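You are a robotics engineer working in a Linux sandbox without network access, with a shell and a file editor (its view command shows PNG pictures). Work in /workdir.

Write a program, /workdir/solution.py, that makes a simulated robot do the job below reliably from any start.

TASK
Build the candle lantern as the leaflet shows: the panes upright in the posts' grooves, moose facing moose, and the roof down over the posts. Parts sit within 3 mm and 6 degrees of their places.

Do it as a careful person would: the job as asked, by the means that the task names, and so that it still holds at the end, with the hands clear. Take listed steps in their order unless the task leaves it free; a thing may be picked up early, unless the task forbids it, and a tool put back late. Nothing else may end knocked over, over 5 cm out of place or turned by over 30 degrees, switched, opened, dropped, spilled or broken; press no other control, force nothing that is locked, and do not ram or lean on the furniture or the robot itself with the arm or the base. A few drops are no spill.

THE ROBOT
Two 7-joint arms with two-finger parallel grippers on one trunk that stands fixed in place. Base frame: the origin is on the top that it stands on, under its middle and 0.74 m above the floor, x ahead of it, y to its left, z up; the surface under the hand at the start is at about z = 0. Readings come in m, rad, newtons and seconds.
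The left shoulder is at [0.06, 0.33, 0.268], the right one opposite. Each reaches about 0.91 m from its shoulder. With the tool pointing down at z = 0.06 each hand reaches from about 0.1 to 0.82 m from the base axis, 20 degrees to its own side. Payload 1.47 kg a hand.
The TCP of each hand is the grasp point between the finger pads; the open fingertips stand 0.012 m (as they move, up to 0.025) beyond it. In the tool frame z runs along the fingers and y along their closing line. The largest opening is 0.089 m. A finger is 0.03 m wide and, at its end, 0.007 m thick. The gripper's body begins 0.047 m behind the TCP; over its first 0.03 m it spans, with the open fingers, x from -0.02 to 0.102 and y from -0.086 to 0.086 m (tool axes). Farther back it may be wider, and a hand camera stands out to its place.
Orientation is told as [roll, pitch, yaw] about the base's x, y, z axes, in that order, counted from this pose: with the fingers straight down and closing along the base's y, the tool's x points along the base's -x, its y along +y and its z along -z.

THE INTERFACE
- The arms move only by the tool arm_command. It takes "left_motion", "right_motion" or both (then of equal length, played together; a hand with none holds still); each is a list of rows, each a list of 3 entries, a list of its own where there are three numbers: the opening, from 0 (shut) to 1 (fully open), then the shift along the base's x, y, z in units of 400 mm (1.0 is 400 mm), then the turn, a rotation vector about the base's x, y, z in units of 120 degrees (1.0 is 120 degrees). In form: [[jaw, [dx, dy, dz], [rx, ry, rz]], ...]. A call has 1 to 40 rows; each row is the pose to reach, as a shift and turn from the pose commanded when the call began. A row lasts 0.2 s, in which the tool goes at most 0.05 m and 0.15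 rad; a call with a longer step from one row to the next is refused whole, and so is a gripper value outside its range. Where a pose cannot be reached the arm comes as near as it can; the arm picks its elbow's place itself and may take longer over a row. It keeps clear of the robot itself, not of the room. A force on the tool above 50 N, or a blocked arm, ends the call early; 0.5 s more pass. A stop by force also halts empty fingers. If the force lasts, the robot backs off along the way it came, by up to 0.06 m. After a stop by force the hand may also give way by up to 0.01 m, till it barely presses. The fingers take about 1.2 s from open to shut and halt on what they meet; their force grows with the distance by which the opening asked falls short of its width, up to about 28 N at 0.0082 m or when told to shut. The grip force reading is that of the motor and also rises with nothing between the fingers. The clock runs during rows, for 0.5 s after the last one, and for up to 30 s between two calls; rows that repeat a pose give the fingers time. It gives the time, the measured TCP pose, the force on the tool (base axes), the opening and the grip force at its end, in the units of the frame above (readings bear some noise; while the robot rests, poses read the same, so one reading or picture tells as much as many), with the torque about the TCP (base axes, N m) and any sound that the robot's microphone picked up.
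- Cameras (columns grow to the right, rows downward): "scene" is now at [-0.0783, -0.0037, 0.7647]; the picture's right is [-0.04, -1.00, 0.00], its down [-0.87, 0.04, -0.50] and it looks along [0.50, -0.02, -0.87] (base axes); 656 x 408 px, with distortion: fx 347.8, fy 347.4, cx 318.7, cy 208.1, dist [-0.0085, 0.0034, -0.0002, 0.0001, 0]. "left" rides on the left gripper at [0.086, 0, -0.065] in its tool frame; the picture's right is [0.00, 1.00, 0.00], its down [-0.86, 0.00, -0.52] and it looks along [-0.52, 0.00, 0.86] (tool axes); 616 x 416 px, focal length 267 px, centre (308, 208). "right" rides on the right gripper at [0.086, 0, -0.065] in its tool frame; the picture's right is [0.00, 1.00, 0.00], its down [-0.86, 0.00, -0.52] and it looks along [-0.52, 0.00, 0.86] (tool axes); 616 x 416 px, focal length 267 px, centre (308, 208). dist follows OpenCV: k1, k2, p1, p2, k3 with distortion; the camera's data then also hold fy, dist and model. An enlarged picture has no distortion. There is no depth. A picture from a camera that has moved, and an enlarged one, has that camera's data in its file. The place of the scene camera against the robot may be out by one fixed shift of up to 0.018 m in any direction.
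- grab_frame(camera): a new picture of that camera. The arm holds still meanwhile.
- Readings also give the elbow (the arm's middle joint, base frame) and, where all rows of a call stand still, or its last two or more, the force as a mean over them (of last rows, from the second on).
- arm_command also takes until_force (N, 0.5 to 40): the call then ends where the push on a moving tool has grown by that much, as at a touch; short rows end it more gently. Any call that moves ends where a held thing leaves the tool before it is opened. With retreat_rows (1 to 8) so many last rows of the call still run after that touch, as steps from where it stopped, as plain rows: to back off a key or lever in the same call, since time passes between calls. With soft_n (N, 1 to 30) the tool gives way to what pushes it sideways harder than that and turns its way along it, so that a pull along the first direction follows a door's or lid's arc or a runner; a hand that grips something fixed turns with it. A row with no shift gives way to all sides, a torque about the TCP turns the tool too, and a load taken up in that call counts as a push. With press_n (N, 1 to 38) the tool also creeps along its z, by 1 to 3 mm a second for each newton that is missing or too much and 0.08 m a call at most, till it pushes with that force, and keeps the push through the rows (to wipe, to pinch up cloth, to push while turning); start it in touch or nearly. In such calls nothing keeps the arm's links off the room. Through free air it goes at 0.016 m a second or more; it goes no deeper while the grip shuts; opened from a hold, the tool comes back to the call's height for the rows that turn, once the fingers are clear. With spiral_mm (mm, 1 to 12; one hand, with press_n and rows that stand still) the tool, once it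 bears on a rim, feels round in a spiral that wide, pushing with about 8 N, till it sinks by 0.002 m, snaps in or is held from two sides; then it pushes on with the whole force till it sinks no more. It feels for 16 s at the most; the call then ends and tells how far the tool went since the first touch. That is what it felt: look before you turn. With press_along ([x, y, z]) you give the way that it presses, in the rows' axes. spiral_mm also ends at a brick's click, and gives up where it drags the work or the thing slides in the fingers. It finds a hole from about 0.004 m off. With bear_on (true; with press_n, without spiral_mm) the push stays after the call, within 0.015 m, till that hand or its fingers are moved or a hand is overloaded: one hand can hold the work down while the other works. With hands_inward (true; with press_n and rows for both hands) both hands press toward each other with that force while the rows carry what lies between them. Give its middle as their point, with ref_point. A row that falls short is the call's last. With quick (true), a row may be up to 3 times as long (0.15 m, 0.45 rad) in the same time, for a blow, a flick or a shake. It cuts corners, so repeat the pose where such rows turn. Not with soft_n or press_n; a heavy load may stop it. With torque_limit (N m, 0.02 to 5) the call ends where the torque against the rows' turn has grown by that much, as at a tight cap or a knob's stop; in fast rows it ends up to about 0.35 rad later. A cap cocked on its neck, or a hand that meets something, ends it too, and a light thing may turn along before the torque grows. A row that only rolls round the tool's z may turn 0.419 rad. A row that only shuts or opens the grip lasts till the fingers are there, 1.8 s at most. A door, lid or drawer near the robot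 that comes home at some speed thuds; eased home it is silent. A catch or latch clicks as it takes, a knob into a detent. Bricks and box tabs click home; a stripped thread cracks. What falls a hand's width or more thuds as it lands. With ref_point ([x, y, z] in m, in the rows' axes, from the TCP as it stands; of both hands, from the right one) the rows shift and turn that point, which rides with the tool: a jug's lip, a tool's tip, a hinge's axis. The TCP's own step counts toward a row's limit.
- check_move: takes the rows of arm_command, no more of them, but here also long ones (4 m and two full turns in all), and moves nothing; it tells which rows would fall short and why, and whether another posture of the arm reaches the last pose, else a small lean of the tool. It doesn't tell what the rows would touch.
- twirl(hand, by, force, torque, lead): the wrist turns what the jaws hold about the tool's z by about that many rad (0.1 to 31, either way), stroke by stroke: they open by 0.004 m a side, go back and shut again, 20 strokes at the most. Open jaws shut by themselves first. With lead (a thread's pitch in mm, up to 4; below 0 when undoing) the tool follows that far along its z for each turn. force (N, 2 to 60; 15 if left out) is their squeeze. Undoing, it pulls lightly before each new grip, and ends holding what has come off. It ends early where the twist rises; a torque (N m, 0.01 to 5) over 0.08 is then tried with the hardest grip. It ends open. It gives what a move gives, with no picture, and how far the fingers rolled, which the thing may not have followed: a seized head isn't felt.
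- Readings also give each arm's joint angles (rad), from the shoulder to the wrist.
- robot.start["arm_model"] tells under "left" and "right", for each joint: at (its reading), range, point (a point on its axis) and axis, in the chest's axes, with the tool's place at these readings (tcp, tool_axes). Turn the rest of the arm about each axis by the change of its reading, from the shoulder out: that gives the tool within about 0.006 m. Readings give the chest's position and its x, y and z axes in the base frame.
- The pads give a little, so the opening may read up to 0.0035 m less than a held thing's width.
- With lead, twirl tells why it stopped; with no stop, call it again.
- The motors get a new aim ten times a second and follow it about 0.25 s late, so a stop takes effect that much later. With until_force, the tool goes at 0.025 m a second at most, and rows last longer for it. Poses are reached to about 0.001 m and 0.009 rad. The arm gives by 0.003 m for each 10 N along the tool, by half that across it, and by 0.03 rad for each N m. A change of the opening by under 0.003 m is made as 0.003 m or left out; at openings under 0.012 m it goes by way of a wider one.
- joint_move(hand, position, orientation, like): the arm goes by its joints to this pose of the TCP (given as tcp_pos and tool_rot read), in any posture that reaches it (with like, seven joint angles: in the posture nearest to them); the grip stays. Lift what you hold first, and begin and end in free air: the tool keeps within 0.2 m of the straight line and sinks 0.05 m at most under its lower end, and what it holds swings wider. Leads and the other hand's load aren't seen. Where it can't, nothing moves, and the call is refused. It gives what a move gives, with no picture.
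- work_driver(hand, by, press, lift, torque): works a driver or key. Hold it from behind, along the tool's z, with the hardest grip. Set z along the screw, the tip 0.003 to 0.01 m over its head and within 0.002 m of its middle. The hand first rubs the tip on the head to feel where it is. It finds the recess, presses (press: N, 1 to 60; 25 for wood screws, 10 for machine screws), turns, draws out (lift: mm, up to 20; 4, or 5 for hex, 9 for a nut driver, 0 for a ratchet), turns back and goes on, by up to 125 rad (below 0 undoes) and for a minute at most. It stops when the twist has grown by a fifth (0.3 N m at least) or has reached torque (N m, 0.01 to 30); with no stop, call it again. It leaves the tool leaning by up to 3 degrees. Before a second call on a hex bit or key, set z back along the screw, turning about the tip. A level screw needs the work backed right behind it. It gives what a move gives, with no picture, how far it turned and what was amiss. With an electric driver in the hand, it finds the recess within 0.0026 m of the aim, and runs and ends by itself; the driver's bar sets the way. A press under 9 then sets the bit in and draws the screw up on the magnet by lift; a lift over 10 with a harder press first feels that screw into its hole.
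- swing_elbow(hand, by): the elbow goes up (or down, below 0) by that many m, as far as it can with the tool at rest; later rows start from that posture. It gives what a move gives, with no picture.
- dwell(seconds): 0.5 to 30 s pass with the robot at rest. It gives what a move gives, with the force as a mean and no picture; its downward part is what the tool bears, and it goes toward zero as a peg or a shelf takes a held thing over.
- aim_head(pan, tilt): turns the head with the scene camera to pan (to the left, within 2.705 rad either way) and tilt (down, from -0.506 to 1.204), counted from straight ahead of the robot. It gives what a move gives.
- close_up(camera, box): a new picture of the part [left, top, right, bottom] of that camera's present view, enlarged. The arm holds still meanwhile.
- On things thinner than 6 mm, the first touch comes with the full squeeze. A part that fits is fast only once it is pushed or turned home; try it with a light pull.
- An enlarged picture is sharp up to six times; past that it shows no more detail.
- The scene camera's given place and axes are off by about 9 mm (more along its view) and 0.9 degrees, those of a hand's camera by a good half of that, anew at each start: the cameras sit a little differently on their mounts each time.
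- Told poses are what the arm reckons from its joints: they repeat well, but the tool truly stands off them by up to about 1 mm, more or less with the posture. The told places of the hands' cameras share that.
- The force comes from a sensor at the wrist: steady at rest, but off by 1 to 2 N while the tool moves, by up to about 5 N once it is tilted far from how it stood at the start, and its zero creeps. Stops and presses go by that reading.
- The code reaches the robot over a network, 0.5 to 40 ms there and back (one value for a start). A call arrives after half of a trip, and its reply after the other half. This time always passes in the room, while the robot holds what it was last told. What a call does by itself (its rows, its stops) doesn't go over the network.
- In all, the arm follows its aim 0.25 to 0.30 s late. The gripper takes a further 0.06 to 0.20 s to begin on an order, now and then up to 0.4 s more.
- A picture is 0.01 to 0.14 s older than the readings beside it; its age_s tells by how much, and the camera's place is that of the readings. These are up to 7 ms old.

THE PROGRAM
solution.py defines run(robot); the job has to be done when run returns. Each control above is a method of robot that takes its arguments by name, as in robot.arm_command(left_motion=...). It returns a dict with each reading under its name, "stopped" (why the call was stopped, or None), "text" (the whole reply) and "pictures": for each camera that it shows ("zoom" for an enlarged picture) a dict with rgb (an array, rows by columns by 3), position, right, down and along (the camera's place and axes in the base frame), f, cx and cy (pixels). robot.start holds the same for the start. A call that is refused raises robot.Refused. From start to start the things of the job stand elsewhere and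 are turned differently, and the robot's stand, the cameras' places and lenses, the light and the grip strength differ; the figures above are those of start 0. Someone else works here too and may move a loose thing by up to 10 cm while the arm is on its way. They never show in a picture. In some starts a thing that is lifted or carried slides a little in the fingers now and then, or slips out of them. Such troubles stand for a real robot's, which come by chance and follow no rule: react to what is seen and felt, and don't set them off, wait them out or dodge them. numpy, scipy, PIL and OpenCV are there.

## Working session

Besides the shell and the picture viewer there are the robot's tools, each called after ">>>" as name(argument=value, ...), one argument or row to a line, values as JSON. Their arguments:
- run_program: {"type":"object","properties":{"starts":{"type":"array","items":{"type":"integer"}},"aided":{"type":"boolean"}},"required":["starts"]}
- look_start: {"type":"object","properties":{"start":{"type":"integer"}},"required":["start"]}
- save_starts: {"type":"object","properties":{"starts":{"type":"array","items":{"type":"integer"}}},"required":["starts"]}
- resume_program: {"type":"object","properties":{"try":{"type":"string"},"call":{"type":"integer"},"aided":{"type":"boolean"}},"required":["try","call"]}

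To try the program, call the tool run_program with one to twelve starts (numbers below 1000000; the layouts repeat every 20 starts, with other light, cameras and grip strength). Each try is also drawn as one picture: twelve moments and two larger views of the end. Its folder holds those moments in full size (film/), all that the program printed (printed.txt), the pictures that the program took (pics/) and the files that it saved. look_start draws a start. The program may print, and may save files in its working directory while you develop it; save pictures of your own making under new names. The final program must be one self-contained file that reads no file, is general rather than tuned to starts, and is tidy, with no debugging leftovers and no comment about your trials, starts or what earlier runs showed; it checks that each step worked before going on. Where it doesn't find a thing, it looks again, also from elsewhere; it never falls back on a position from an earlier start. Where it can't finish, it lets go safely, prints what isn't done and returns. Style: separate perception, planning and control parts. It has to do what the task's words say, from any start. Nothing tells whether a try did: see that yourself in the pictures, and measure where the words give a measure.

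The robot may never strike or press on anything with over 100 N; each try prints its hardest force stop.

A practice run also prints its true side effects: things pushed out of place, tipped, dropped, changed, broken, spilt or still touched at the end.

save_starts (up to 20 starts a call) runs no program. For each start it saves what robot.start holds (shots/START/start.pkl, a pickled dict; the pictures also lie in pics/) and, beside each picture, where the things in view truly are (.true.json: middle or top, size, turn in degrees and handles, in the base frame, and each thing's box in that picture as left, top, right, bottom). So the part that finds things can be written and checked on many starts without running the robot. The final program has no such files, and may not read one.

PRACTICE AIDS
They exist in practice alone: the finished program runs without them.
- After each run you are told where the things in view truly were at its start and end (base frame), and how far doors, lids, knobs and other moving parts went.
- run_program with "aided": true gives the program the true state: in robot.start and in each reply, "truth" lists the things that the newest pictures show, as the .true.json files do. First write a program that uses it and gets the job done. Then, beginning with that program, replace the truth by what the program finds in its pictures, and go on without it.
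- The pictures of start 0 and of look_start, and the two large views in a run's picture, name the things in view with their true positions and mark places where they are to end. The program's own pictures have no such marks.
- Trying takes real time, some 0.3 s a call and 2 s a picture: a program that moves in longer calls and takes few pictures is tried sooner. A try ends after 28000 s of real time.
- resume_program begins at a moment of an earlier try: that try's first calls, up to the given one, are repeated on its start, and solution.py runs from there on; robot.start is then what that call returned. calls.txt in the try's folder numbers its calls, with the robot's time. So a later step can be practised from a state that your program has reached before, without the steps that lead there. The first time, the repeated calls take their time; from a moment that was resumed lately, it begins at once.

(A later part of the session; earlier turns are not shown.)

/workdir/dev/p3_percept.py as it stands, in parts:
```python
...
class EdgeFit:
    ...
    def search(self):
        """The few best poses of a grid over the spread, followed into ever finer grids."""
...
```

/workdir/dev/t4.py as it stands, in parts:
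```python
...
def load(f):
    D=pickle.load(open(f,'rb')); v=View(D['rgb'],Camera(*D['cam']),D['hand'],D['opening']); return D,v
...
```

>>> run_program(
  starts=[20,21,22,23,24,25,26,27,28,29],
  aided=true,
)

```text
start 20: the program ran to its end; ended at 217 s after 174 calls; force stops 0; side effects: cl pane2 is still touched; picture: runs/014_start20/film.png
truly, at the start (base frame, m): lantern base middle [0.344, -0.007, 0.017], turned 77.0 degrees; pillar candle middle [0.524, 0.261, 0.03], turned 84.0 degrees; grooved post middle [0.3, 0.28, 0.075], turned -59.0 degrees; grooved post middle [0.351, 0.311, 0.075], turned 31.0 degrees; grooved post middle [0.331, 0.229, 0.075], turned 31.0 degrees; grooved post middle [0.382, 0.26, 0.075], turned -149.0 degrees; moose pane middle [0.387, -0.234, 0.062], turned -66.0 degrees; pine pane middle [0.427, -0.325, 0.062], turned -66.0 degrees; moose pane middle [0.478, -0.303, 0.062], turned -66.0 degrees; pine pane middle [0.438, -0.211, 0.062], turned -66.0 degrees; copper roof middle [0.231, -0.232, 0.035], turned 81.0 degrees; post block middle [0.341, 0.27, 0.012], turned -59.0 degrees; pane block middle [0.432, -0.268, 0.012], turned -66.0 degrees; lantern leaflet middle [0.641, 0.01, 0.133], turned -89.0 degrees
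truly, at the end (base frame, m): lantern base middle [0.344, -0.006, 0.017], turned 78.0 degrees; pillar candle middle [0.344, -0.007, 0.052], turned -63.0 degrees; grooved post middle [0.379, -0.061, 0.073], turned -103.0 degrees; grooved post middle [0.399, 0.029, 0.073], turned -12.0 degrees; grooved post middle [0.309, 0.049, 0.073], turned 78.0 degrees; grooved post middle [0.289, -0.041, 0.073], turned 167.0 degrees; moose pane middle [0.387, -0.234, 0.062], turned -66.0 degrees; pine pane middle [0.427, -0.325, 0.062], turned -66.0 degrees; moose pane middle [0.241, -0.54, 0.355], turned 54.0 degrees; pine pane middle [0.437, -0.211, 0.062], turned -66.0 degrees; copper roof middle [0.231, -0.232, 0.035], turned 81.0 degrees; pressure gauge middle [0.276, 0.64, 0.021], turned -90.0 degrees; filter pad middle [0.451, 0.537, 0.071], turned -90.0 degrees; hollow frame middle [0.451, 0.572, 0.071], turned -90.0 degrees; end plate middle [0.451, 0.502, 0.071], turned -90.0 degrees; filter pad middle [0.451, 0.607, 0.071], turned -90.0 degrees
setback: the moose pane is not as it was in the fingers
real 260s, 174 calls

start 21: the program ran to its end; ended at 366 s after 287 calls; force stops 0; side effects: none; picture: runs/014_start21/film.png
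truly, at the start (base frame, m): lantern base middle [0.36, 0.036, 0.017], turned 91.0 degrees; pillar candle middle [0.486, 0.109, 0.03], turned 21.0 degrees; grooved post middle [0.401, 0.284, 0.075], turned -103.0 degrees; grooved post middle [0.459, 0.271, 0.075], turned -13.0 degrees; grooved post middle [0.387, 0.226, 0.075], turned -13.0 degrees; grooved post middle [0.446, 0.212, 0.075], turned 167.0 degrees; moose pane middle [0.401, -0.244, 0.062], turned -63.0 degrees; pine pane middle [0.445, -0.333, 0.062], turned -63.0 degrees; moose pane middle [0.495, -0.308, 0.062], turned -63.0 degrees; pine pane middle [0.451, -0.219, 0.062], turned -63.0 degrees; copper roof middle [0.128, -0.127, 0.035], turned 9.0 degrees; pane block middle [0.448, -0.276, 0.012], turned -63.0 degrees; post block middle [0.423, 0.248, 0.012], turned -103.0 degrees; lantern leaflet middle [0.641, 0.07, 0.133], turned -95.0 degrees
truly, at the end (base frame, m): lantern base middle [0.359, 0.035, 0.017], turned 91.0 degrees; pillar candle middle [0.359, 0.036, 0.052], turned 22.0 degrees; grooved post middle [0.313, -0.011, 0.073], turned -180.0 degrees; grooved post middle [0.405, -0.01, 0.073], turned -89.0 degrees; grooved post middle [0.404, 0.082, 0.073], turned 1.0 degrees; grooved post middle [0.312, 0.081, 0.073], turned 91.0 degrees; moose pane middle [0.359, 0.081, 0.078], turned 1.0 degrees; pine pane middle [0.312, 0.036, 0.078], turned 91.0 degrees; moose pane middle [0.359, -0.011, 0.078], turned 0.0 degrees; pine pane middle [0.405, 0.036, 0.078], turned -89.0 degrees; copper roof middle [0.359, 0.035, 0.16], turned 0.0 degrees; pressure gauge middle [0.276, 0.64, 0.021], turned -90.0 degrees; filter pad middle [0.451, 0.537, 0.071], turned -90.0 degrees; hollow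 frame middle [0.451, 0.572, 0.071], turned -90.0 degrees; end plate middle [0.451, 0.502, 0.071], turned -90.0 degrees; filter pad middle [0.451, 0.607, 0.071], turned -90.0 degrees
real 446s, 287 calls

start 22: the program ran to its end; ended at 105 s after 86 calls; force stops 0; side effects: cl candle is still touched; picture: runs/014_start22/film.png
truly, at the start (base frame, m): lantern base middle [0.173, 0.182, 0.017], turned 53.0 degrees; pillar candle middle [0.432, 0.108, 0.03], turned -107.0 degrees; grooved post middle [0.371, 0.268, 0.075], turned -75.0 degrees; grooved post middle [0.429, 0.283, 0.075], turned 15.0 degrees; grooved post middle [0.386, 0.21, 0.075], turned 15.0 degrees; grooved post middle [0.444, 0.225, 0.075], turned -165.0 degrees; moose pane middle [0.326, -0.146, 0.062], turned -80.0 degrees; pine pane middle [0.344, -0.245, 0.062], turned -80.0 degrees; moose pane middle [0.398, -0.235, 0.062], turned -80.0 degrees; pine pane middle [0.381, -0.137, 0.062], turned -80.0 degrees; copper roof middle [0.195, -0.164, 0.035], turned 145.0 degrees; post block middle [0.408, 0.247, 0.012], turned -75.0 degrees; pane block middle [0.362, -0.191, 0.012], turned -80.0 degrees; lantern leaflet middle [0.609, 0.003, 0.133], turned -89.0 degrees; end plate middle [0.451, 0.502, 0.071], turned -90.0 degrees; filter pad middle [0.451, 0.537, 0.071], turned -90.0 degrees
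truly, at the end (base frame, m): lantern base middle [0.173, 0.182, 0.017], turned 53.0 degrees; pillar candle middle [0.241, 0.539, 0.377], turned -71.0 degrees; grooved post middle [0.371, 0.268, 0.075], turned -75.0 degrees; grooved post middle [0.429, 0.283, 0.075], turned 15.0 degrees; grooved post middle [0.386, 0.21, 0.075], turned 15.0 degrees; grooved post middle [0.444, 0.225, 0.075], turned -165.0 degrees; moose pane middle [0.326, -0.146, 0.062], turned -80.0 degrees; pine pane middle [0.344, -0.245, 0.062], turned -80.0 degrees; moose pane middle [0.398, -0.235, 0.062], turned -80.0 degrees; pine pane middle [0.381, -0.137, 0.062], turned -80.0 degrees; copper roof middle [0.195, -0.164, 0.035], turned 145.0 degrees; pressure gauge middle [0.276, 0.64, 0.021], turned -90.0 degrees; filter pad middle [0.451, 0.537, 0.071], turned -90.0 degrees; hollow frame middle [0.451, 0.572, 0.071], turned -90.0 degrees; end plate middle [0.451, 0.502, 0.071], turned -90.0 degrees; filter pad middle [0.451, 0.607, 0.071], turned -90.0 degrees
setback: the candle does not go in
real 132s, 86 calls

start 23: the program ran to its end; ended at 381 s after 315 calls; force stops 0; side effects: none; picture: runs/014_start23/film.png
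truly, at the start (base frame, m): lantern base middle [0.369, 0.071, 0.017], turned -180.0 degrees; pillar candle middle [0.223, 0.361, 0.03], turned -104.0 degrees; grooved post middle [0.282, 0.262, 0.075], turned -92.0 degrees; grooved post middle [0.342, 0.26, 0.075], turned -2.0 degrees; grooved post middle [0.28, 0.202, 0.075], turned -2.0 degrees; grooved post middle [0.34, 0.2, 0.075], turned 178.0 degrees; moose pane middle [0.347, -0.122, 0.062], turned -87.0 degrees; pine pane middle [0.353, -0.222, 0.062], turned -87.0 degrees; moose pane middle [0.409, -0.218, 0.062], turned -87.0 degrees; pine pane middle [0.402, -0.118, 0.062], turned -87.0 degrees; copper roof middle [0.208, -0.292, 0.035], turned -56.0 degrees; pane block middle [0.378, -0.17, 0.012], turned -87.0 degrees; post block middle [0.311, 0.231, 0.012], turned -92.0 degrees; lantern leaflet middle [0.55, 0.02, 0.133], turned -90.0 degrees; end plate middle [0.351, 0.502, 0.071], turned -90.0 degrees
truly, at the end (base frame, m): lantern base middle [0.369, 0.071, 0.017], turned -179.0 degrees; pillar candle middle [0.369, 0.071, 0.052], turned -84.0 degrees; grooved post middle [0.323, 0.117, 0.073], turned 90.0 degrees; grooved post middle [0.416, 0.026, 0.073], turned -89.0 degrees; grooved post middle [0.415, 0.118, 0.073], turned 1.0 degrees; grooved post middle [0.324, 0.024, 0.073], turned -179.0 degrees; moose pane middle [0.324, 0.07, 0.078], turned -89.0 degrees; pine pane middle [0.37, 0.025, 0.078], turned 1.0 degrees; moose pane middle [0.415, 0.072, 0.078], turned -90.0 degrees; pine pane middle [0.369, 0.117, 0.078], turned -179.0 degrees; copper roof middle [0.369, 0.071, 0.16], turned 91.0 degrees; filter pad middle [0.351, 0.537, 0.071], turned -90.0 degrees; hollow frame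 middle [0.351, 0.572, 0.071], turned -90.0 degrees; end plate middle [0.351, 0.502, 0.071], turned -90.0 degrees; filter pad middle [0.351, 0.607, 0.071], turned -90.0 degrees; waffle plate middle [0.351, 0.642, 0.071], turned 90.0 degrees
real 489s, 315 calls

start 24: the program ran to its end; ended at 209 s after 174 calls; force stops 0; side effects: cl pane2 is still touched; picture: runs/014_start24/film.png
truly, at the start (base frame, m): lantern base middle [0.358, 0.018, 0.017], turned 1.0 degrees; pillar candle middle [0.202, 0.049, 0.03], turned 129.0 degrees; grooved post middle [0.301, 0.231, 0.075], turned -120.0 degrees; grooved post middle [0.353, 0.2, 0.075], turned -30.0 degrees; grooved post middle [0.271, 0.179, 0.075], turned -30.0 degrees; grooved post middle [0.323, 0.149, 0.075], turned 150.0 degrees; moose pane middle [0.394, -0.197, 0.062], turned -93.0 degrees; pine pane middle [0.389, -0.296, 0.062], turned -93.0 degrees; moose pane middle [0.444, -0.299, 0.062], turned -93.0 degrees; pine pane middle [0.45, -0.2, 0.062], turned -93.0 degrees; copper roof middle [0.128, -0.174, 0.035], turned -35.0 degrees; lantern leaflet middle [0.561, 0.122, 0.133], turned -91.0 degrees; pane block middle [0.419, -0.248, 0.012], turned -93.0 degrees; post block middle [0.312, 0.19, 0.012], turned -120.0 degrees; end plate middle [0.401, 0.502, 0.071], turned -90.0 degrees
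truly, at the end (base frame, m): lantern base middle [0.358, 0.018, 0.017], turned 0.0 degrees; pillar candle middle [0.358, 0.017, 0.052], turned 145.0 degrees; grooved post middle [0.312, -0.028, 0.073], turned -180.0 degrees; grooved post middle [0.404, -0.028, 0.073], turned -90.0 degrees; grooved post middle [0.403, 0.064, 0.073], turned 0.0 degrees; grooved post middle [0.312, 0.064, 0.073], turned 90.0 degrees; moose pane middle [0.394, -0.196, 0.062], turned -93.0 degrees; pine pane middle [0.388, -0.296, 0.062], turned -93.0 degrees; moose pane middle [0.24, -0.539, 0.356], turned -126.0 degrees; pine pane middle [0.449, -0.2, 0.062], turned -93.0 degrees; copper roof middle [0.128, -0.174, 0.035], turned -35.0 degrees; filter pad middle [0.401, 0.537, 0.071], turned -90.0 degrees; hollow frame middle [0.401, 0.572, 0.071], turned -90.0 degrees; end plate middle [0.401, 0.502, 0.071], turned -90.0 degrees; filter pad middle [0.401, 0.607, 0.071], turned -90.0 degrees; pressure gauge middle [0.226, 0.64, 0.021], turned -90.0 degrees
setback: the moose pane is not as it was in the fingers
real 248s, 174 calls

start 25: the program ran to its end; ended at 249 s after 287 calls; force stops 0; side effects: none; picture: runs/014_start25/film.png
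truly, at the start (base frame, m): lantern base middle [0.397, 0.048, 0.017], turned -89.0 degrees; pillar candle middle [0.173, 0.239, 0.03], turned 166.0 degrees; grooved post middle [0.327, 0.222, 0.075], turned -80.0 degrees; grooved post middle [0.387, 0.232, 0.075], turned 10.0 degrees; grooved post middle [0.337, 0.163, 0.075], turned 10.0 degrees; grooved post middle [0.397, 0.173, 0.075], turned -170.0 degrees; moose pane middle [0.333, -0.258, 0.062], turned -90.0 degrees; pine pane middle [0.334, -0.358, 0.062], turned -90.0 degrees; moose pane middle [0.39, -0.358, 0.062], turned -90.0 degrees; pine pane middle [0.389, -0.258, 0.062], turned -90.0 degrees; copper roof middle [0.22, -0.009, 0.035], turned 1.0 degrees; lantern leaflet middle [0.595, -0.021, 0.133], turned -89.0 degrees; post block middle [0.362, 0.197, 0.012], turned -80.0 degrees; pane block middle [0.361, -0.308, 0.012], turned -90.0 degrees; end plate middle [0.401, 0.452, 0.071], turned -90.0 degrees; filter pad middle [0.401, 0.487, 0.071], turned -90.0 degrees
truly, at the end (base frame, m): lantern base middle [0.397, 0.048, 0.017], turned -89.0 degrees; pillar candle middle [0.397, 0.047, 0.052], turned 168.0 degrees; grooved post middle [0.444, 0.003, 0.073], turned -89.0 degrees; grooved post middle [0.35, 0.092, 0.073], turned 91.0 degrees; grooved post middle [0.442, 0.094, 0.073], turned 1.0 degrees; grooved post middle [0.352, 0.001, 0.073], turned -179.0 degrees; moose pane middle [0.333, -0.258, 0.062], turned -90.0 degrees; pine pane middle [0.334, -0.358, 0.062], turned -90.0 degrees; moose pane middle [0.389, -0.358, 0.062], turned -90.0 degrees; pine pane middle [0.389, -0.258, 0.062], turned -90.0 degrees; copper roof middle [0.22, -0.009, 0.035], turned 1.0 degrees; hollow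 frame middle [0.401, 0.522, 0.071], turned -90.0 degrees; filter pad middle [0.401, 0.557, 0.071], turned -90.0 degrees; pressure gauge middle [0.226, 0.59, 0.021], turned -90.0 degrees; filter pad middle [0.401, 0.487, 0.071], turned -90.0 degrees; waffle plate middle [0.401, 0.592, 0.071], turned 90.0 degrees
setback: the moose pane is not between the fingers
setback: the moose pane is not between the fingers
setback: the moose pane is not between the fingers
real 298s, 287 calls

start 26: the program ran to its end; ended at 365 s after 282 calls; force stops 0; side effects: none; picture: runs/014_start26/film.png
truly, at the start (base frame, m): lantern base middle [0.382, 0.052, 0.017], turned 65.0 degrees; pillar candle middle [0.235, 0.155, 0.03], turned -72.0 degrees; grooved post middle [0.346, 0.315, 0.075], turned -71.0 degrees; grooved post middle [0.403, 0.334, 0.075], turned 19.0 degrees; grooved post middle [0.365, 0.258, 0.075], turned 19.0 degrees; grooved post middle [0.422, 0.277, 0.075], turned -161.0 degrees; moose pane middle [0.379, -0.184, 0.062], turned -109.0 degrees; pine pane middle [0.346, -0.279, 0.062], turned -109.0 degrees; moose pane middle [0.399, -0.297, 0.062], turned -109.0 degrees; pine pane middle [0.432, -0.202, 0.062], turned -109.0 degrees; copper roof middle [0.115, -0.183, 0.035], turned -71.0 degrees; lantern leaflet middle [0.591, 0.082, 0.133], turned -92.0 degrees; post block middle [0.384, 0.296, 0.012], turned -71.0 degrees; pane block middle [0.389, -0.241, 0.012], turned -109.0 degrees
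truly, at the end (base frame, m): lantern base middle [0.383, 0.052, 0.017], turned 65.0 degrees; pillar candle middle [0.384, 0.052, 0.052], turned -67.0 degrees; grooved post middle [0.444, 0.074, 0.073], turned -25.0 degrees; grooved post middle [0.405, -0.009, 0.073], turned -115.0 degrees; grooved post middle [0.361, 0.113, 0.073], turned 64.0 degrees; grooved post middle [0.322, 0.03, 0.073], turned 156.0 degrees; moose pane middle [0.425, 0.033, 0.078], turned -116.0 degrees; pine pane middle [0.363, 0.01, 0.078], turned -25.0 degrees; moose pane middle [0.341, 0.071, 0.078], turned -116.0 degrees; pine pane middle [0.416, -0.087, 0.002], turned 57.0 degrees; copper roof middle [0.115, -0.183, 0.035], turned -71.0 degrees; end plate middle [0.401, 0.552, 0.071], turned -90.0 degrees; filter pad middle [0.401, 0.587, 0.071], turned -90.0 degrees; hollow frame middle [0.401, 0.622, 0.071], turned -90.0 degrees; filter pad middle [0.401, 0.657, 0.071], turned -90.0 degrees; pressure gauge middle [0.226, 0.69, 0.021], turned -90.0 degrees
setback: the pine pane slipped out of the fingers
setback: the pine pane is not where it was seen
setback: the pine pane is not where it was seen
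real 434s, 282 calls

start 27: the program ran to its end; ended at 323 s after 252 calls; force stops 0; side effects: none; picture: runs/014_start27/film.png
truly, at the start (base frame, m): lantern base middle [0.179, 0.084, 0.017], turned -49.0 degrees; pillar candle middle [0.375, -0.077, 0.03], turned 78.0 degrees; grooved post middle [0.288, 0.336, 0.075], turned -118.0 degrees; grooved post middle [0.341, 0.308, 0.075], turned -28.0 degrees; grooved post middle [0.26, 0.283, 0.075], turned -28.0 degrees; grooved post middle [0.313, 0.255, 0.075], turned 152.0 degrees; moose pane middle [0.27, -0.185, 0.062], turned -82.0 degrees; pine pane middle [0.283, -0.284, 0.062], turned -82.0 degrees; moose pane middle [0.338, -0.276, 0.062], turned -82.0 degrees; pine pane middle [0.325, -0.177, 0.062], turned -82.0 degrees; copper roof middle [0.055, -0.145, 0.035], turned -116.0 degrees; post block middle [0.301, 0.296, 0.012], turned -118.0 degrees; lantern leaflet middle [0.549, 0.052, 0.133], turned -88.0 degrees; pane block middle [0.304, -0.23, 0.012], turned -82.0 degrees; end plate middle [0.351, 0.552, 0.071], turned -90.0 degrees; filter pad middle [0.351, 0.587, 0.071], turned -90.0 degrees
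truly, at the end (base frame, m): lantern base middle [0.179, 0.084, 0.017], turned -49.0 degrees; pillar candle middle [0.179, 0.084, 0.052], turned -46.0 degrees; grooved post middle [0.184, 0.149, 0.073], turned 41.0 degrees; grooved post middle [0.244, 0.079, 0.073], turned -49.0 degrees; grooved post middle [0.114, 0.089, 0.073], turned 131.0 degrees; grooved post middle [0.174, 0.02, 0.073], turned -140.0 degrees; moose pane middle [0.214, 0.114, 0.078], turned -49.0 degrees; pine pane middle [0.279, -0.285, 0.062], turned -82.0 degrees; moose pane middle [0.144, 0.055, 0.078], turned -49.0 degrees; pine pane middle [0.313, -0.195, 0.026], turned -29.0 degrees; copper roof middle [0.055, -0.145, 0.035], turned -116.0 degrees; end plate middle [0.351, 0.552, 0.071], turned -90.0 degrees; filter pad middle [0.351, 0.587, 0.071], turned -90.0 degrees; hollow frame middle [0.351, 0.622, 0.071], turned -90.0 degrees; filter pad middle [0.351, 0.657, 0.071], turned -90.0 degrees; waffle plate middle [0.351, 0.692, 0.071], turned 90.0 degrees
setback: the pine pane slipped out of the fingers
setback: the pine pane is not where it was seen
setback: the fingers missed the pine pane
real 388s, 252 calls

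start 28: the program ran to its end; ended at 377 s after 290 calls; force stops 0; side effects: none; picture: runs/014_start28/film.png
truly, at the start (base frame, m): lantern base middle [0.356, 0.063, 0.017], turned 65.0 degrees; pillar candle middle [0.232, -0.006, 0.03], turned -83.0 degrees; grooved post middle [0.224, 0.258, 0.075], turned -94.0 degrees; grooved post middle [0.284, 0.254, 0.075], turned -4.0 degrees; grooved post middle [0.22, 0.198, 0.075], turned -4.0 degrees; grooved post middle [0.28, 0.194, 0.075], turned 176.0 degrees; moose pane middle [0.355, -0.112, 0.062], turned -97.0 degrees; pine pane middle [0.344, -0.212, 0.062], turned -97.0 degrees; moose pane middle [0.399, -0.218, 0.062], turned -97.0 degrees; pine pane middle [0.411, -0.119, 0.062], turned -97.0 degrees; copper roof middle [0.179, -0.131, 0.035], turned -46.0 degrees; pane block middle [0.377, -0.165, 0.012], turned -97.0 degrees; lantern leaflet middle [0.563, -0.044, 0.133], turned -93.0 degrees; post block middle [0.252, 0.226, 0.012], turned -94.0 degrees; end plate middle [0.401, 0.552, 0.071], turned -90.0 degrees; filter pad middle [0.401, 0.587, 0.071], turned -90.0 degrees
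truly, at the end (base frame, m): lantern base middle [0.355, 0.063, 0.017], turned 65.0 degrees; grooved post middle [0.377, 0.002, 0.073], turned -116.0 degrees; grooved post middle [0.417, 0.085, 0.073], turned -25.0 degrees; grooved post middle [0.333, 0.125, 0.073], turned 65.0 degrees; grooved post middle [0.294, 0.041, 0.073], turned 153.0 degrees; moose pane middle [0.376, 0.105, 0.078], turned -25.0 degrees; pine pane middle [0.315, 0.083, 0.078], turned -115.0 degrees; moose pane middle [0.336, 0.022, 0.078], turned -25.0 degrees; copper roof middle [0.355, 0.064, 0.16], turned -25.0 degrees; end plate middle [0.401, 0.552, 0.071], turned -90.0 degrees; filter pad middle [0.401, 0.587, 0.071], turned -90.0 degrees; hollow frame middle [0.401, 0.622, 0.071], turned -90.0 degrees; filter pad middle [0.401, 0.657, 0.071], turned -90.0 degrees; pressure gauge middle [0.226, 0.69, 0.021], turned -90.0 degrees; waffle plate middle [0.401, 0.692, 0.071], turned 90.0 degrees; filter pad middle [0.401, 0.727, 0.071], turned -90.0 degrees
real 466s, 290 calls

start 29: the program ran to its end; ended at 194 s after 157 calls; force stops 0; side effects: cl post1 is still touched; picture: runs/014_start29/film.png
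truly, at the start (base frame, m): lantern base middle [0.36, 0.062, 0.017], turned 53.0 degrees; pillar candle middle [0.505, -0.142, 0.03], turned 119.0 degrees; grooved post middle [0.258, 0.252, 0.075], turned -82.0 degrees; grooved post middle [0.318, 0.26, 0.075], turned 8.0 degrees; grooved post middle [0.267, 0.192, 0.075], turned 8.0 degrees; grooved post middle [0.326, 0.201, 0.075], turned -172.0 degrees; moose pane middle [0.34, -0.179, 0.062], turned -104.0 degrees; pine pane middle [0.316, -0.277, 0.062], turned -104.0 degrees; moose pane middle [0.371, -0.29, 0.062], turned -104.0 degrees; pine pane middle [0.394, -0.192, 0.062], turned -104.0 degrees; copper roof middle [0.171, -0.174, 0.035], turned 125.0 degrees; pane block middle [0.355, -0.235, 0.012], turned -104.0 degrees; post block middle [0.292, 0.226, 0.012], turned -82.0 degrees; lantern leaflet middle [0.65, 0.02, 0.133], turned -90.0 degrees; end plate middle [0.451, 0.502, 0.071], turned -90.0 degrees
truly, at the end (base frame, m): lantern base middle [0.36, 0.061, 0.017], turned 53.0 degrees; pillar candle middle [0.359, 0.06, 0.052], turned 67.0 degrees; grooved post middle [0.258, 0.252, 0.075], turned -82.0 degrees; grooved post middle [0.239, 0.541, 0.352], turned -54.0 degrees; grooved post middle [0.424, 0.07, 0.073], turned -37.0 degrees; grooved post middle [0.368, -0.004, 0.073], turned -127.0 degrees; moose pane middle [0.34, -0.179, 0.062], turned -104.0 degrees; pine pane middle [0.316, -0.277, 0.062], turned -104.0 degrees; moose pane middle [0.371, -0.29, 0.062], turned -104.0 degrees; pine pane middle [0.394, -0.192, 0.062], turned -104.0 degrees; copper roof middle [0.171, -0.174, 0.035], turned 125.0 degrees; pressure gauge middle [0.276, 0.64, 0.021], turned -90.0 degrees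; filter pad middle [0.451, 0.537, 0.071], turned -90.0 degrees; hollow frame middle [0.451, 0.572, 0.071], turned -90.0 degrees; end plate middle [0.451, 0.502, 0.071], turned -90.0 degrees; filter pad middle [0.451, 0.607, 0.071], turned -90.0 degrees
setback: the post does not go in
real 230s, 157 calls
```

```bash
cd /workdir; cat > ctx <<'EOF'
#!/bin/bash
# ctx RUN PATTERN BEFORE AFTER [nth]
f=$(ls runs/$1/log.txt); n=$(grep -nE "$2" $f | sed -n ${5:-1}p | cut -d: -f1)
sed -n "$((n-$3)),$((n+$4))p" $f | sed -E 's/^ *[0-9]+ //; s/ +/ /g; s/\[ /[/g; s/STOP stopped in (row [0-9]+).*asked.*/TOUCH \1/; s/r\[-?0\. -?0\.\]//g; s/ t[0-9.]+ / /' | cut -c1-${W:-175}
EOF
chmod +x ctx; ./ctx 014_start20 SETBACK 4 0; echo; ./ctx 014_start24 SETBACK 4 0; echo; ./ctx 014_start25 SETBACK 4 0; echo; ./ctx 014_start22 inserted 14 12; echo; ./ctx 014_start29 "inserted False" 9 10
```

```text
c170 r 16 [354.5 38. 265.8] [-0.002, -0.002, 2.925] F [0.6, 0.5, 0.7] w 0.0027 
c170 MEASURE_LOAD right
c171 TRUE in hand moose pane [-1.55 -0.23 -43.8 ] tilt 0 yaw -180
c171 fit v40 pane end s1.00 n50 [354.5 38.2 165.2] y167.5 r[4. 2.] d [-0. 0.1 -0. ] [-1. 0. -1.]
c171 SETBACK the moose pane is not as it was in the fingers

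c170 r 15 [404.6 18.3 264.5] [0.0, 0.005, -1.563] F [0.0, 0.1, -0.6] w 0.0029 
c170 MEASURE_LOAD right
c171 TRUE in hand moose pane [-0.49 -0.59 -43.5 ] tilt 0 yaw 0
c171 fit v40 pane end s1.00 n54 [404.8 18.4 164.6] y-89.8 r[2. 2.] d [0. 0.4 -0. ] [-3. -0. -3.]
c171 SETBACK the moose pane is not as it was in the fingers

c258 plan 1.41 right [399.9 -359.4 106. ] y90.2  [398.5 2.1 122. ] y-179.0 
c258 PICK right moose pane 
c260 r 8 [400.1 -359.2 159.8] [0.004, -0.002, 1.574] F [0.0, 0.5, -0.1] w 0.0234 
c261 r 11 g6 [400.3 -359.2 142.9] [0.002, -0.002, 1.574] F [-0.2, 0.6, 0.4] w 0.0234 TOUCH row 6
c261 SETBACK the moose pane is not between the fingers

c53 l 19 [173.8 182.2 114.6] [0.001, 0.0, 1.428] F [0.1, 0.1, -0.8] w 0.036 
c53 MEASURE_LOAD left
c54 TRUE in hand pillar candle [-0.31 0.74 -22.6 ] tilt 0 yaw 163
c54 fit v15 candle s0.91 n164 [173.7 181.4 62.6] y-8.1 r[-3. 6.] d [-0.6 -0.3 0.4] [3. -0. -0.]
c54 fit v15 candle s0.91 n164 [173.7 181.3 62.6] y-8.1 r[-3. 5.] d [-0.7 -0.3 0.4] [3. -0. -0.]
c54 grip [-0.7 -0.1 -52. ] y-89.9 r[3. 2.]
c55 TRUE in hand pillar candle [-1.26 0.57 -22.6 ] tilt 0 yaw 163
c55 fit v16 lantern s0.85 n346 [173.6 181.8 0. ] y51.9  d [-0.3 0.1 0. ] [0. 0. 1.]
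c56 l 5 g4 [173.8 182.6 89.8] [0.003, 0.0, 1.428] F [0.1, 0.0, -0.8] w 0.036 
c57 l 6 g6 [174. 182.5 90.1] [0.001, 0.002, 1.428] F [0.0, 0.0, -0.7] w 0.036 SHORT
c57 TEXT left hand out of reach, approached as far as the arm can: row 3 (row 3: the arm would meet the robot's body; short by 0.004 m and 0.0 rad)
c58 l 11 g6 [174. 182.5 90.1] [0.001, 0.002, 1.428] F [0.1, 0.0, -0.7] w 0.036 SHORT
c58 TEXT left hand out of reach, approached as far as the arm can: row 1 (row 1: the arm would meet the robot's body; short by 0.004 m and 0.0 rad)
c59 l 4 [173.5 182.3 114.2] [0.001, 0.0, 1.428] F [0.2, 0.1, -1.1] w 0.036 
c59 inserted False [-0.3 -0.1 62.2] y-59.9 r[2. 3.]
c59 INSERT left 
c61 l 11 [173.1 182.8 114.1] [-0.002, -0.002, 1.426] F [-0.1, 0.3, -0.7] w 0.036 
c61 MEASURE_LOAD left
c62 TRUE in hand pillar candle [-0.85 0.03 -23.1 ] tilt 0 yaw 163
c62 fit v17 candle s0.92 n164 [173.2 182.1 62.1] y-8.2 r[-1. 1.] d [-0.6 -0.2 0.4] [2. 0. -0.]
c62 fit v17 candle s0.92 n164 [173.2 182.1 62.1] y-8.2 r[-1. 1.] d [-0.6 -0.2 0.4] [2. 0. -0.]
c62 grip [-0.7 -0.1 -52. ] y-89.9 r[2. 2.]
c63 TRUE in hand pillar candle [-0.83 0. -23.1 ] tilt 0 yaw 163
c63 fit v18 lantern s0.78 n348 [173.5 181.5 0. ] y51.9  d [-0.3 -0.1 0. ] [0. 0. -0.]
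c64 l 5 g4 [173.3 182.4 89.5] [-0.007, -0.005, 1.426] F [-0.1, 0.0, -0.8] w 0.036 
c65 l 6 g6 [173.3 182.2 89.8] [-0.007, -0.005, 1.426] F [-0.1, -0.1, -0.6] w 0.036 SHORT
c65 TEXT left hand out of reach, approached as far as the arm can: row 3 (row 3: the arm would meet the robot's body; short by 0.004 m and 0.0 rad)

c127 TRUE in hand grooved post [1.03 0.75 -47.4 ] tilt 0 yaw -180
c127 fit v30 post s0.75 n187 [349. 127.2 50.4] y-126.9 r[3. 7.] d [-0.2 0. 0.1] [-5. 2. 1.]
c127 fit v30 post s0.75 n187 [349. 127.3 50.4] y-126.9 r[4. 6.] d [-0.2 0. 0.1] [-4. 3. 1.]
c127 grip [-1.1 -0.5 -112. ] y0.0 r[-5. 2.]
c128 TRUE in hand grooved post [0.11 0.09 -47.4 ] tilt 0 yaw 180
c128 fit v31 lantern s0.91 n651 [359.3 62.5 0. ] y52.8  d [0.6 0.1 0. ] [0. 0. -1.]
c129 l 5 g4 [349.5 126.1 137.8] [0.007, -0.005, -2.216] F [0.4, -0.7, -0.5] w 0.0202 
c130 l 6 g6 [350.6 126.4 131.4] [0.007, -0.005, -2.216] F [-0.3, -0.4, -0.5] w 0.0202 TOUCH row 6
c131 l 4 [350. 126.5 162.6] [0.007, -0.005, -2.216] F [0.0, -0.5, -0.6] w 0.0202 
c131 inserted False [45.9 45.8 50.6] y-179.7 r[-2. 3.]
c131 INSERT left 
c133 l 12 [349.8 126.1 162.5] [0.002, -0.002, -2.225] F [0.2, -0.3, -0.4] w 0.0202 
c133 MEASURE_LOAD left
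c134 TRUE in hand grooved post [0.66 0.73 -47.5 ] tilt 0 yaw -180
c134 fit v32 post s0.76 n186 [349.9 126.8 50.5] y-127.3 r[2. 2.] d [-0. 0. 0.1] [-5. 4. 1.]
c134 fit v32 post s0.77 n187 [350.1 127. 50.5] y-127.4 r[4. 1.] d [0. 0. 0.1] [-5. 6. 1.]
c134 grip [-1.1 -0.5 -111.9] y0.1 r[-5. 4.]
c135 TRUE in hand grooved post [0.39 -0.65 -48.5 ] tilt 0 yaw -180
c135 fit v33 lantern s0.90 n648 [359.6 61.6 0. ] y52.9  d [-0.5 -0.8 0. ] [0. 0. 2.]
c136 l 5 g4 [350.4 125.6 137.9] [0.002, -0.002, -2.225] F [-0.1, -0.6, -0.6] w 0.0202 
```

```bash
cd /workdir; W=420 ./ctx 014_start26 SETBACK 6 0; echo; W=420 ./ctx 014_start27 SETBACK 6 0
```

```text
c253 r 12 g6 [434. -201.6 106.1] [0.0, 0.003, 1.215] F [-0.2, 0.3, 0.2] w 0.0241 
c254 fit v57 pine pane s0.79 n126 [434. -201.8 6. ] y69.6 r[-17. -46.] d [-0. 0.3 0. ] [-0. -0. 0.]
c255 r 2 [434.3 -201.5 106.1] [-0.003, 0.003, 1.216] F [0.7, -0.2, 0.1] w 0.0029 
c256 r 5 [433.7 -201.8 130.8] [0.0, 0.004, 1.215] F [0.0, 0.1, -0.5] w 0.0029 
c256 INSERT right 
c258 r 17 [433.7 -201.7 265.3] [-0.003, 0.002, 1.215] F [-0.2, 0.3, -0.1] w 0.0 STOP stopped in row 5 (right hand): the held thing left the tool; the commanded pose is now the measured one || t: 336.2 left_tcp_pos: [0.2403, 0.5397, 0.3997] left_tool_rot: [0.004, 0.0, 2.198] left_force: [-0.1, 0.0, -0.6] left_ft_torque: [-0.01, -0.03, 0.02] left_grip_width: 0.0403 left_gripper_force: 0.0 left_joint angles: [0.269, -0.
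c258 SETBACK the pine pane slipped out of the fingers

c219 r 11 g6 [324.8 -179.1 105.9] [-0.004, 0.0, -1.442] F [-0.2, 0.0, 0.3] w 0.024 
c220 fit v49 pine pane s0.79 n126 [326.3 -178.8 6.1] y97.5 r[5. -38.] d [0. -1.1 -0. ] [0. -0. 1.]
c221 r 2 [325. -179.1 105.9] [0.0, 0.0, -1.442] F [0.7, 0.3, 0.3] w 0.0028 
c222 r 5 [324.4 -178.2 131.3] [-0.002, 0.0, -1.442] F [0.1, 0.2, -0.2] w 0.0028 
c222 INSERT right 
c224 r 14 [324.3 -179.1 264.9] [0.0, 0.0, -1.442] F [-0.1, -0.2, 0.1] w 0.0 STOP stopped in row 5 (right hand): the held thing left the tool; the commanded pose is now the measured one || t: 292.6 left_tcp_pos: [0.2396, 0.5397, 0.3998] left_tool_rot: [-0.003, -0.003, 2.199] left_force: [-0.2, 0.3, -0.1] left_ft_torque: [-0.04, -0.03, -0.01] left_grip_width: 0.024 left_gripper_force: 0.1 left_joint angles: [-0.164, -0
c224 SETBACK the pine pane slipped out of the fingers
```

```bash
cd /workdir; python3 - <<'EOF'
import pickle,numpy as np,cv2,glob,re
from PIL import Image
ims=[pickle.load(open(f'runs/014_start{s}/end.pkl','rb'))['rgb'][:408,:616] for s in (26,27)]
L=[l for l in open('runs/014_start25/log.txt') if re.search('fit v.* (moose pane|pane block)',l)]
for l in L:
    if int(re.search(r'fit v(\d+)',l).group(1))>30 and 'n1' in l or 'moose' in l: print(re.sub(' +',' ',l.strip())[:120])
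ims.append(np.array(Image.open('runs/014_start25/v038.png'))[:408])
row2=[]
for s in (20,24):
    im=pickle.load(open(f'runs/014_start{s}/v040_1.pkl','rb'))['rgb']; row2.append(im[:408])
row2.append(np.array(Image.open('runs/014_start29/v030.png'))[:408])
Image.fromarray(np.vstack([np.hstack(ims),np.hstack(row2)])).save('m1.png')
EOF
```

```text
260 c257 fit v38 pane block s0.62 n144 [ 371.6 -308.8 0. ] y90.4 r[-0. 0.] d [ -1.8 -11.8 0. ] [ 0. 0. -8.]
260 c257 fit v38 moose pane s0.57 n79 [ 400.5 -359.4 6. ] y90.2 r[ 0. -67.] d [-0.8 0.1 0. ] [-67. 0. -2.]
269 c264 fit v39 pane block s0.91 n166 [ 360.9 -307.3 0. ] y91.5 r[-0. 0.] d [-3.5 -2.3 0. ] [ 0. 0. 19.]
269 c264 fit v39 pane block s0.54 n170 [ 323.6 -293.9 0. ] y88.4 r[-0. 0.] d [-7.4 8.7 0. ] [ 0. 0. -115.]
269 c264 fit v39 pane block s0.65 n168 [ 361.6 -326.8 0. ] y91.7 r[-0. 0.] d [ 4. -0. 0.] [ 0. 0. 24.]
269 c264 fit v39 pane block s0.61 n165 [ 359.6 -286.1 0. ] y91.3 r[-0. 0.] d [-9.3 -1. 0. ] [ 0. 0. 16.]
274 c268 fit v40 pane block s0.66 n143 [ 371.8 -307.2 0. ] y90.5 r[-0. 0.] d [ -0.2 -10.9 0. ] [ 0. 0. -18.]
274 c268 fit v40 moose pane s0.60 n83 [ 401.3 -358.8 6.1] y90.2 r[ 1. -127.] d [-1. 0.1 0. ] [-60. 0. -2.]
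283 c275 fit v41 pane block s0.81 n165 [ 360.2 -307. 0. ] y91.2 r[-0. 0.] d [-4.8 -7.3 0. ] [ 0. 0. 12.]
283 c275 fit v41 pane block s0.46 n170 [ 350.6 -274.3 0. ] y109.0 r[-0. 0.] d [-1.5 -9.7 0. ] [ 0. 0. 83.]
283 c275 fit v41 pane block s0.58 n166 [ 360.5 -330. 0. ] y90.8 r[-0. 0.] d [-0.8 1.3 0. ] [0. 0. 5.]
288 c279 fit v42 pane block s0.74 n143 [ 372. -307.2 0. ] y90.4 r[-0. 0.] d [ -0.4 -11.8 0. ] [ 0. 0. -13.]
288 c279 fit v42 moose pane s0.72 n82 [ 401.6 -357. 6.1] y90.2 r[ 1. -157.] d [1.7 0. 0. ] [-30. 0. -1.]
297 c286 fit v43 pane block s0.79 n165 [ 360.3 -307.3 0. ] y91.0 r[-0. 0.] d [-1.8 -4.4 0. ] [ 0. 0. 90.]
297 c286 fit v43 pane block s0.47 n171 [ 355.8 -278.8 0. ] y109.8 r[-0. 0.] d [ -3.5 -11.3 0. ] [ 0. 0. 99.]
```

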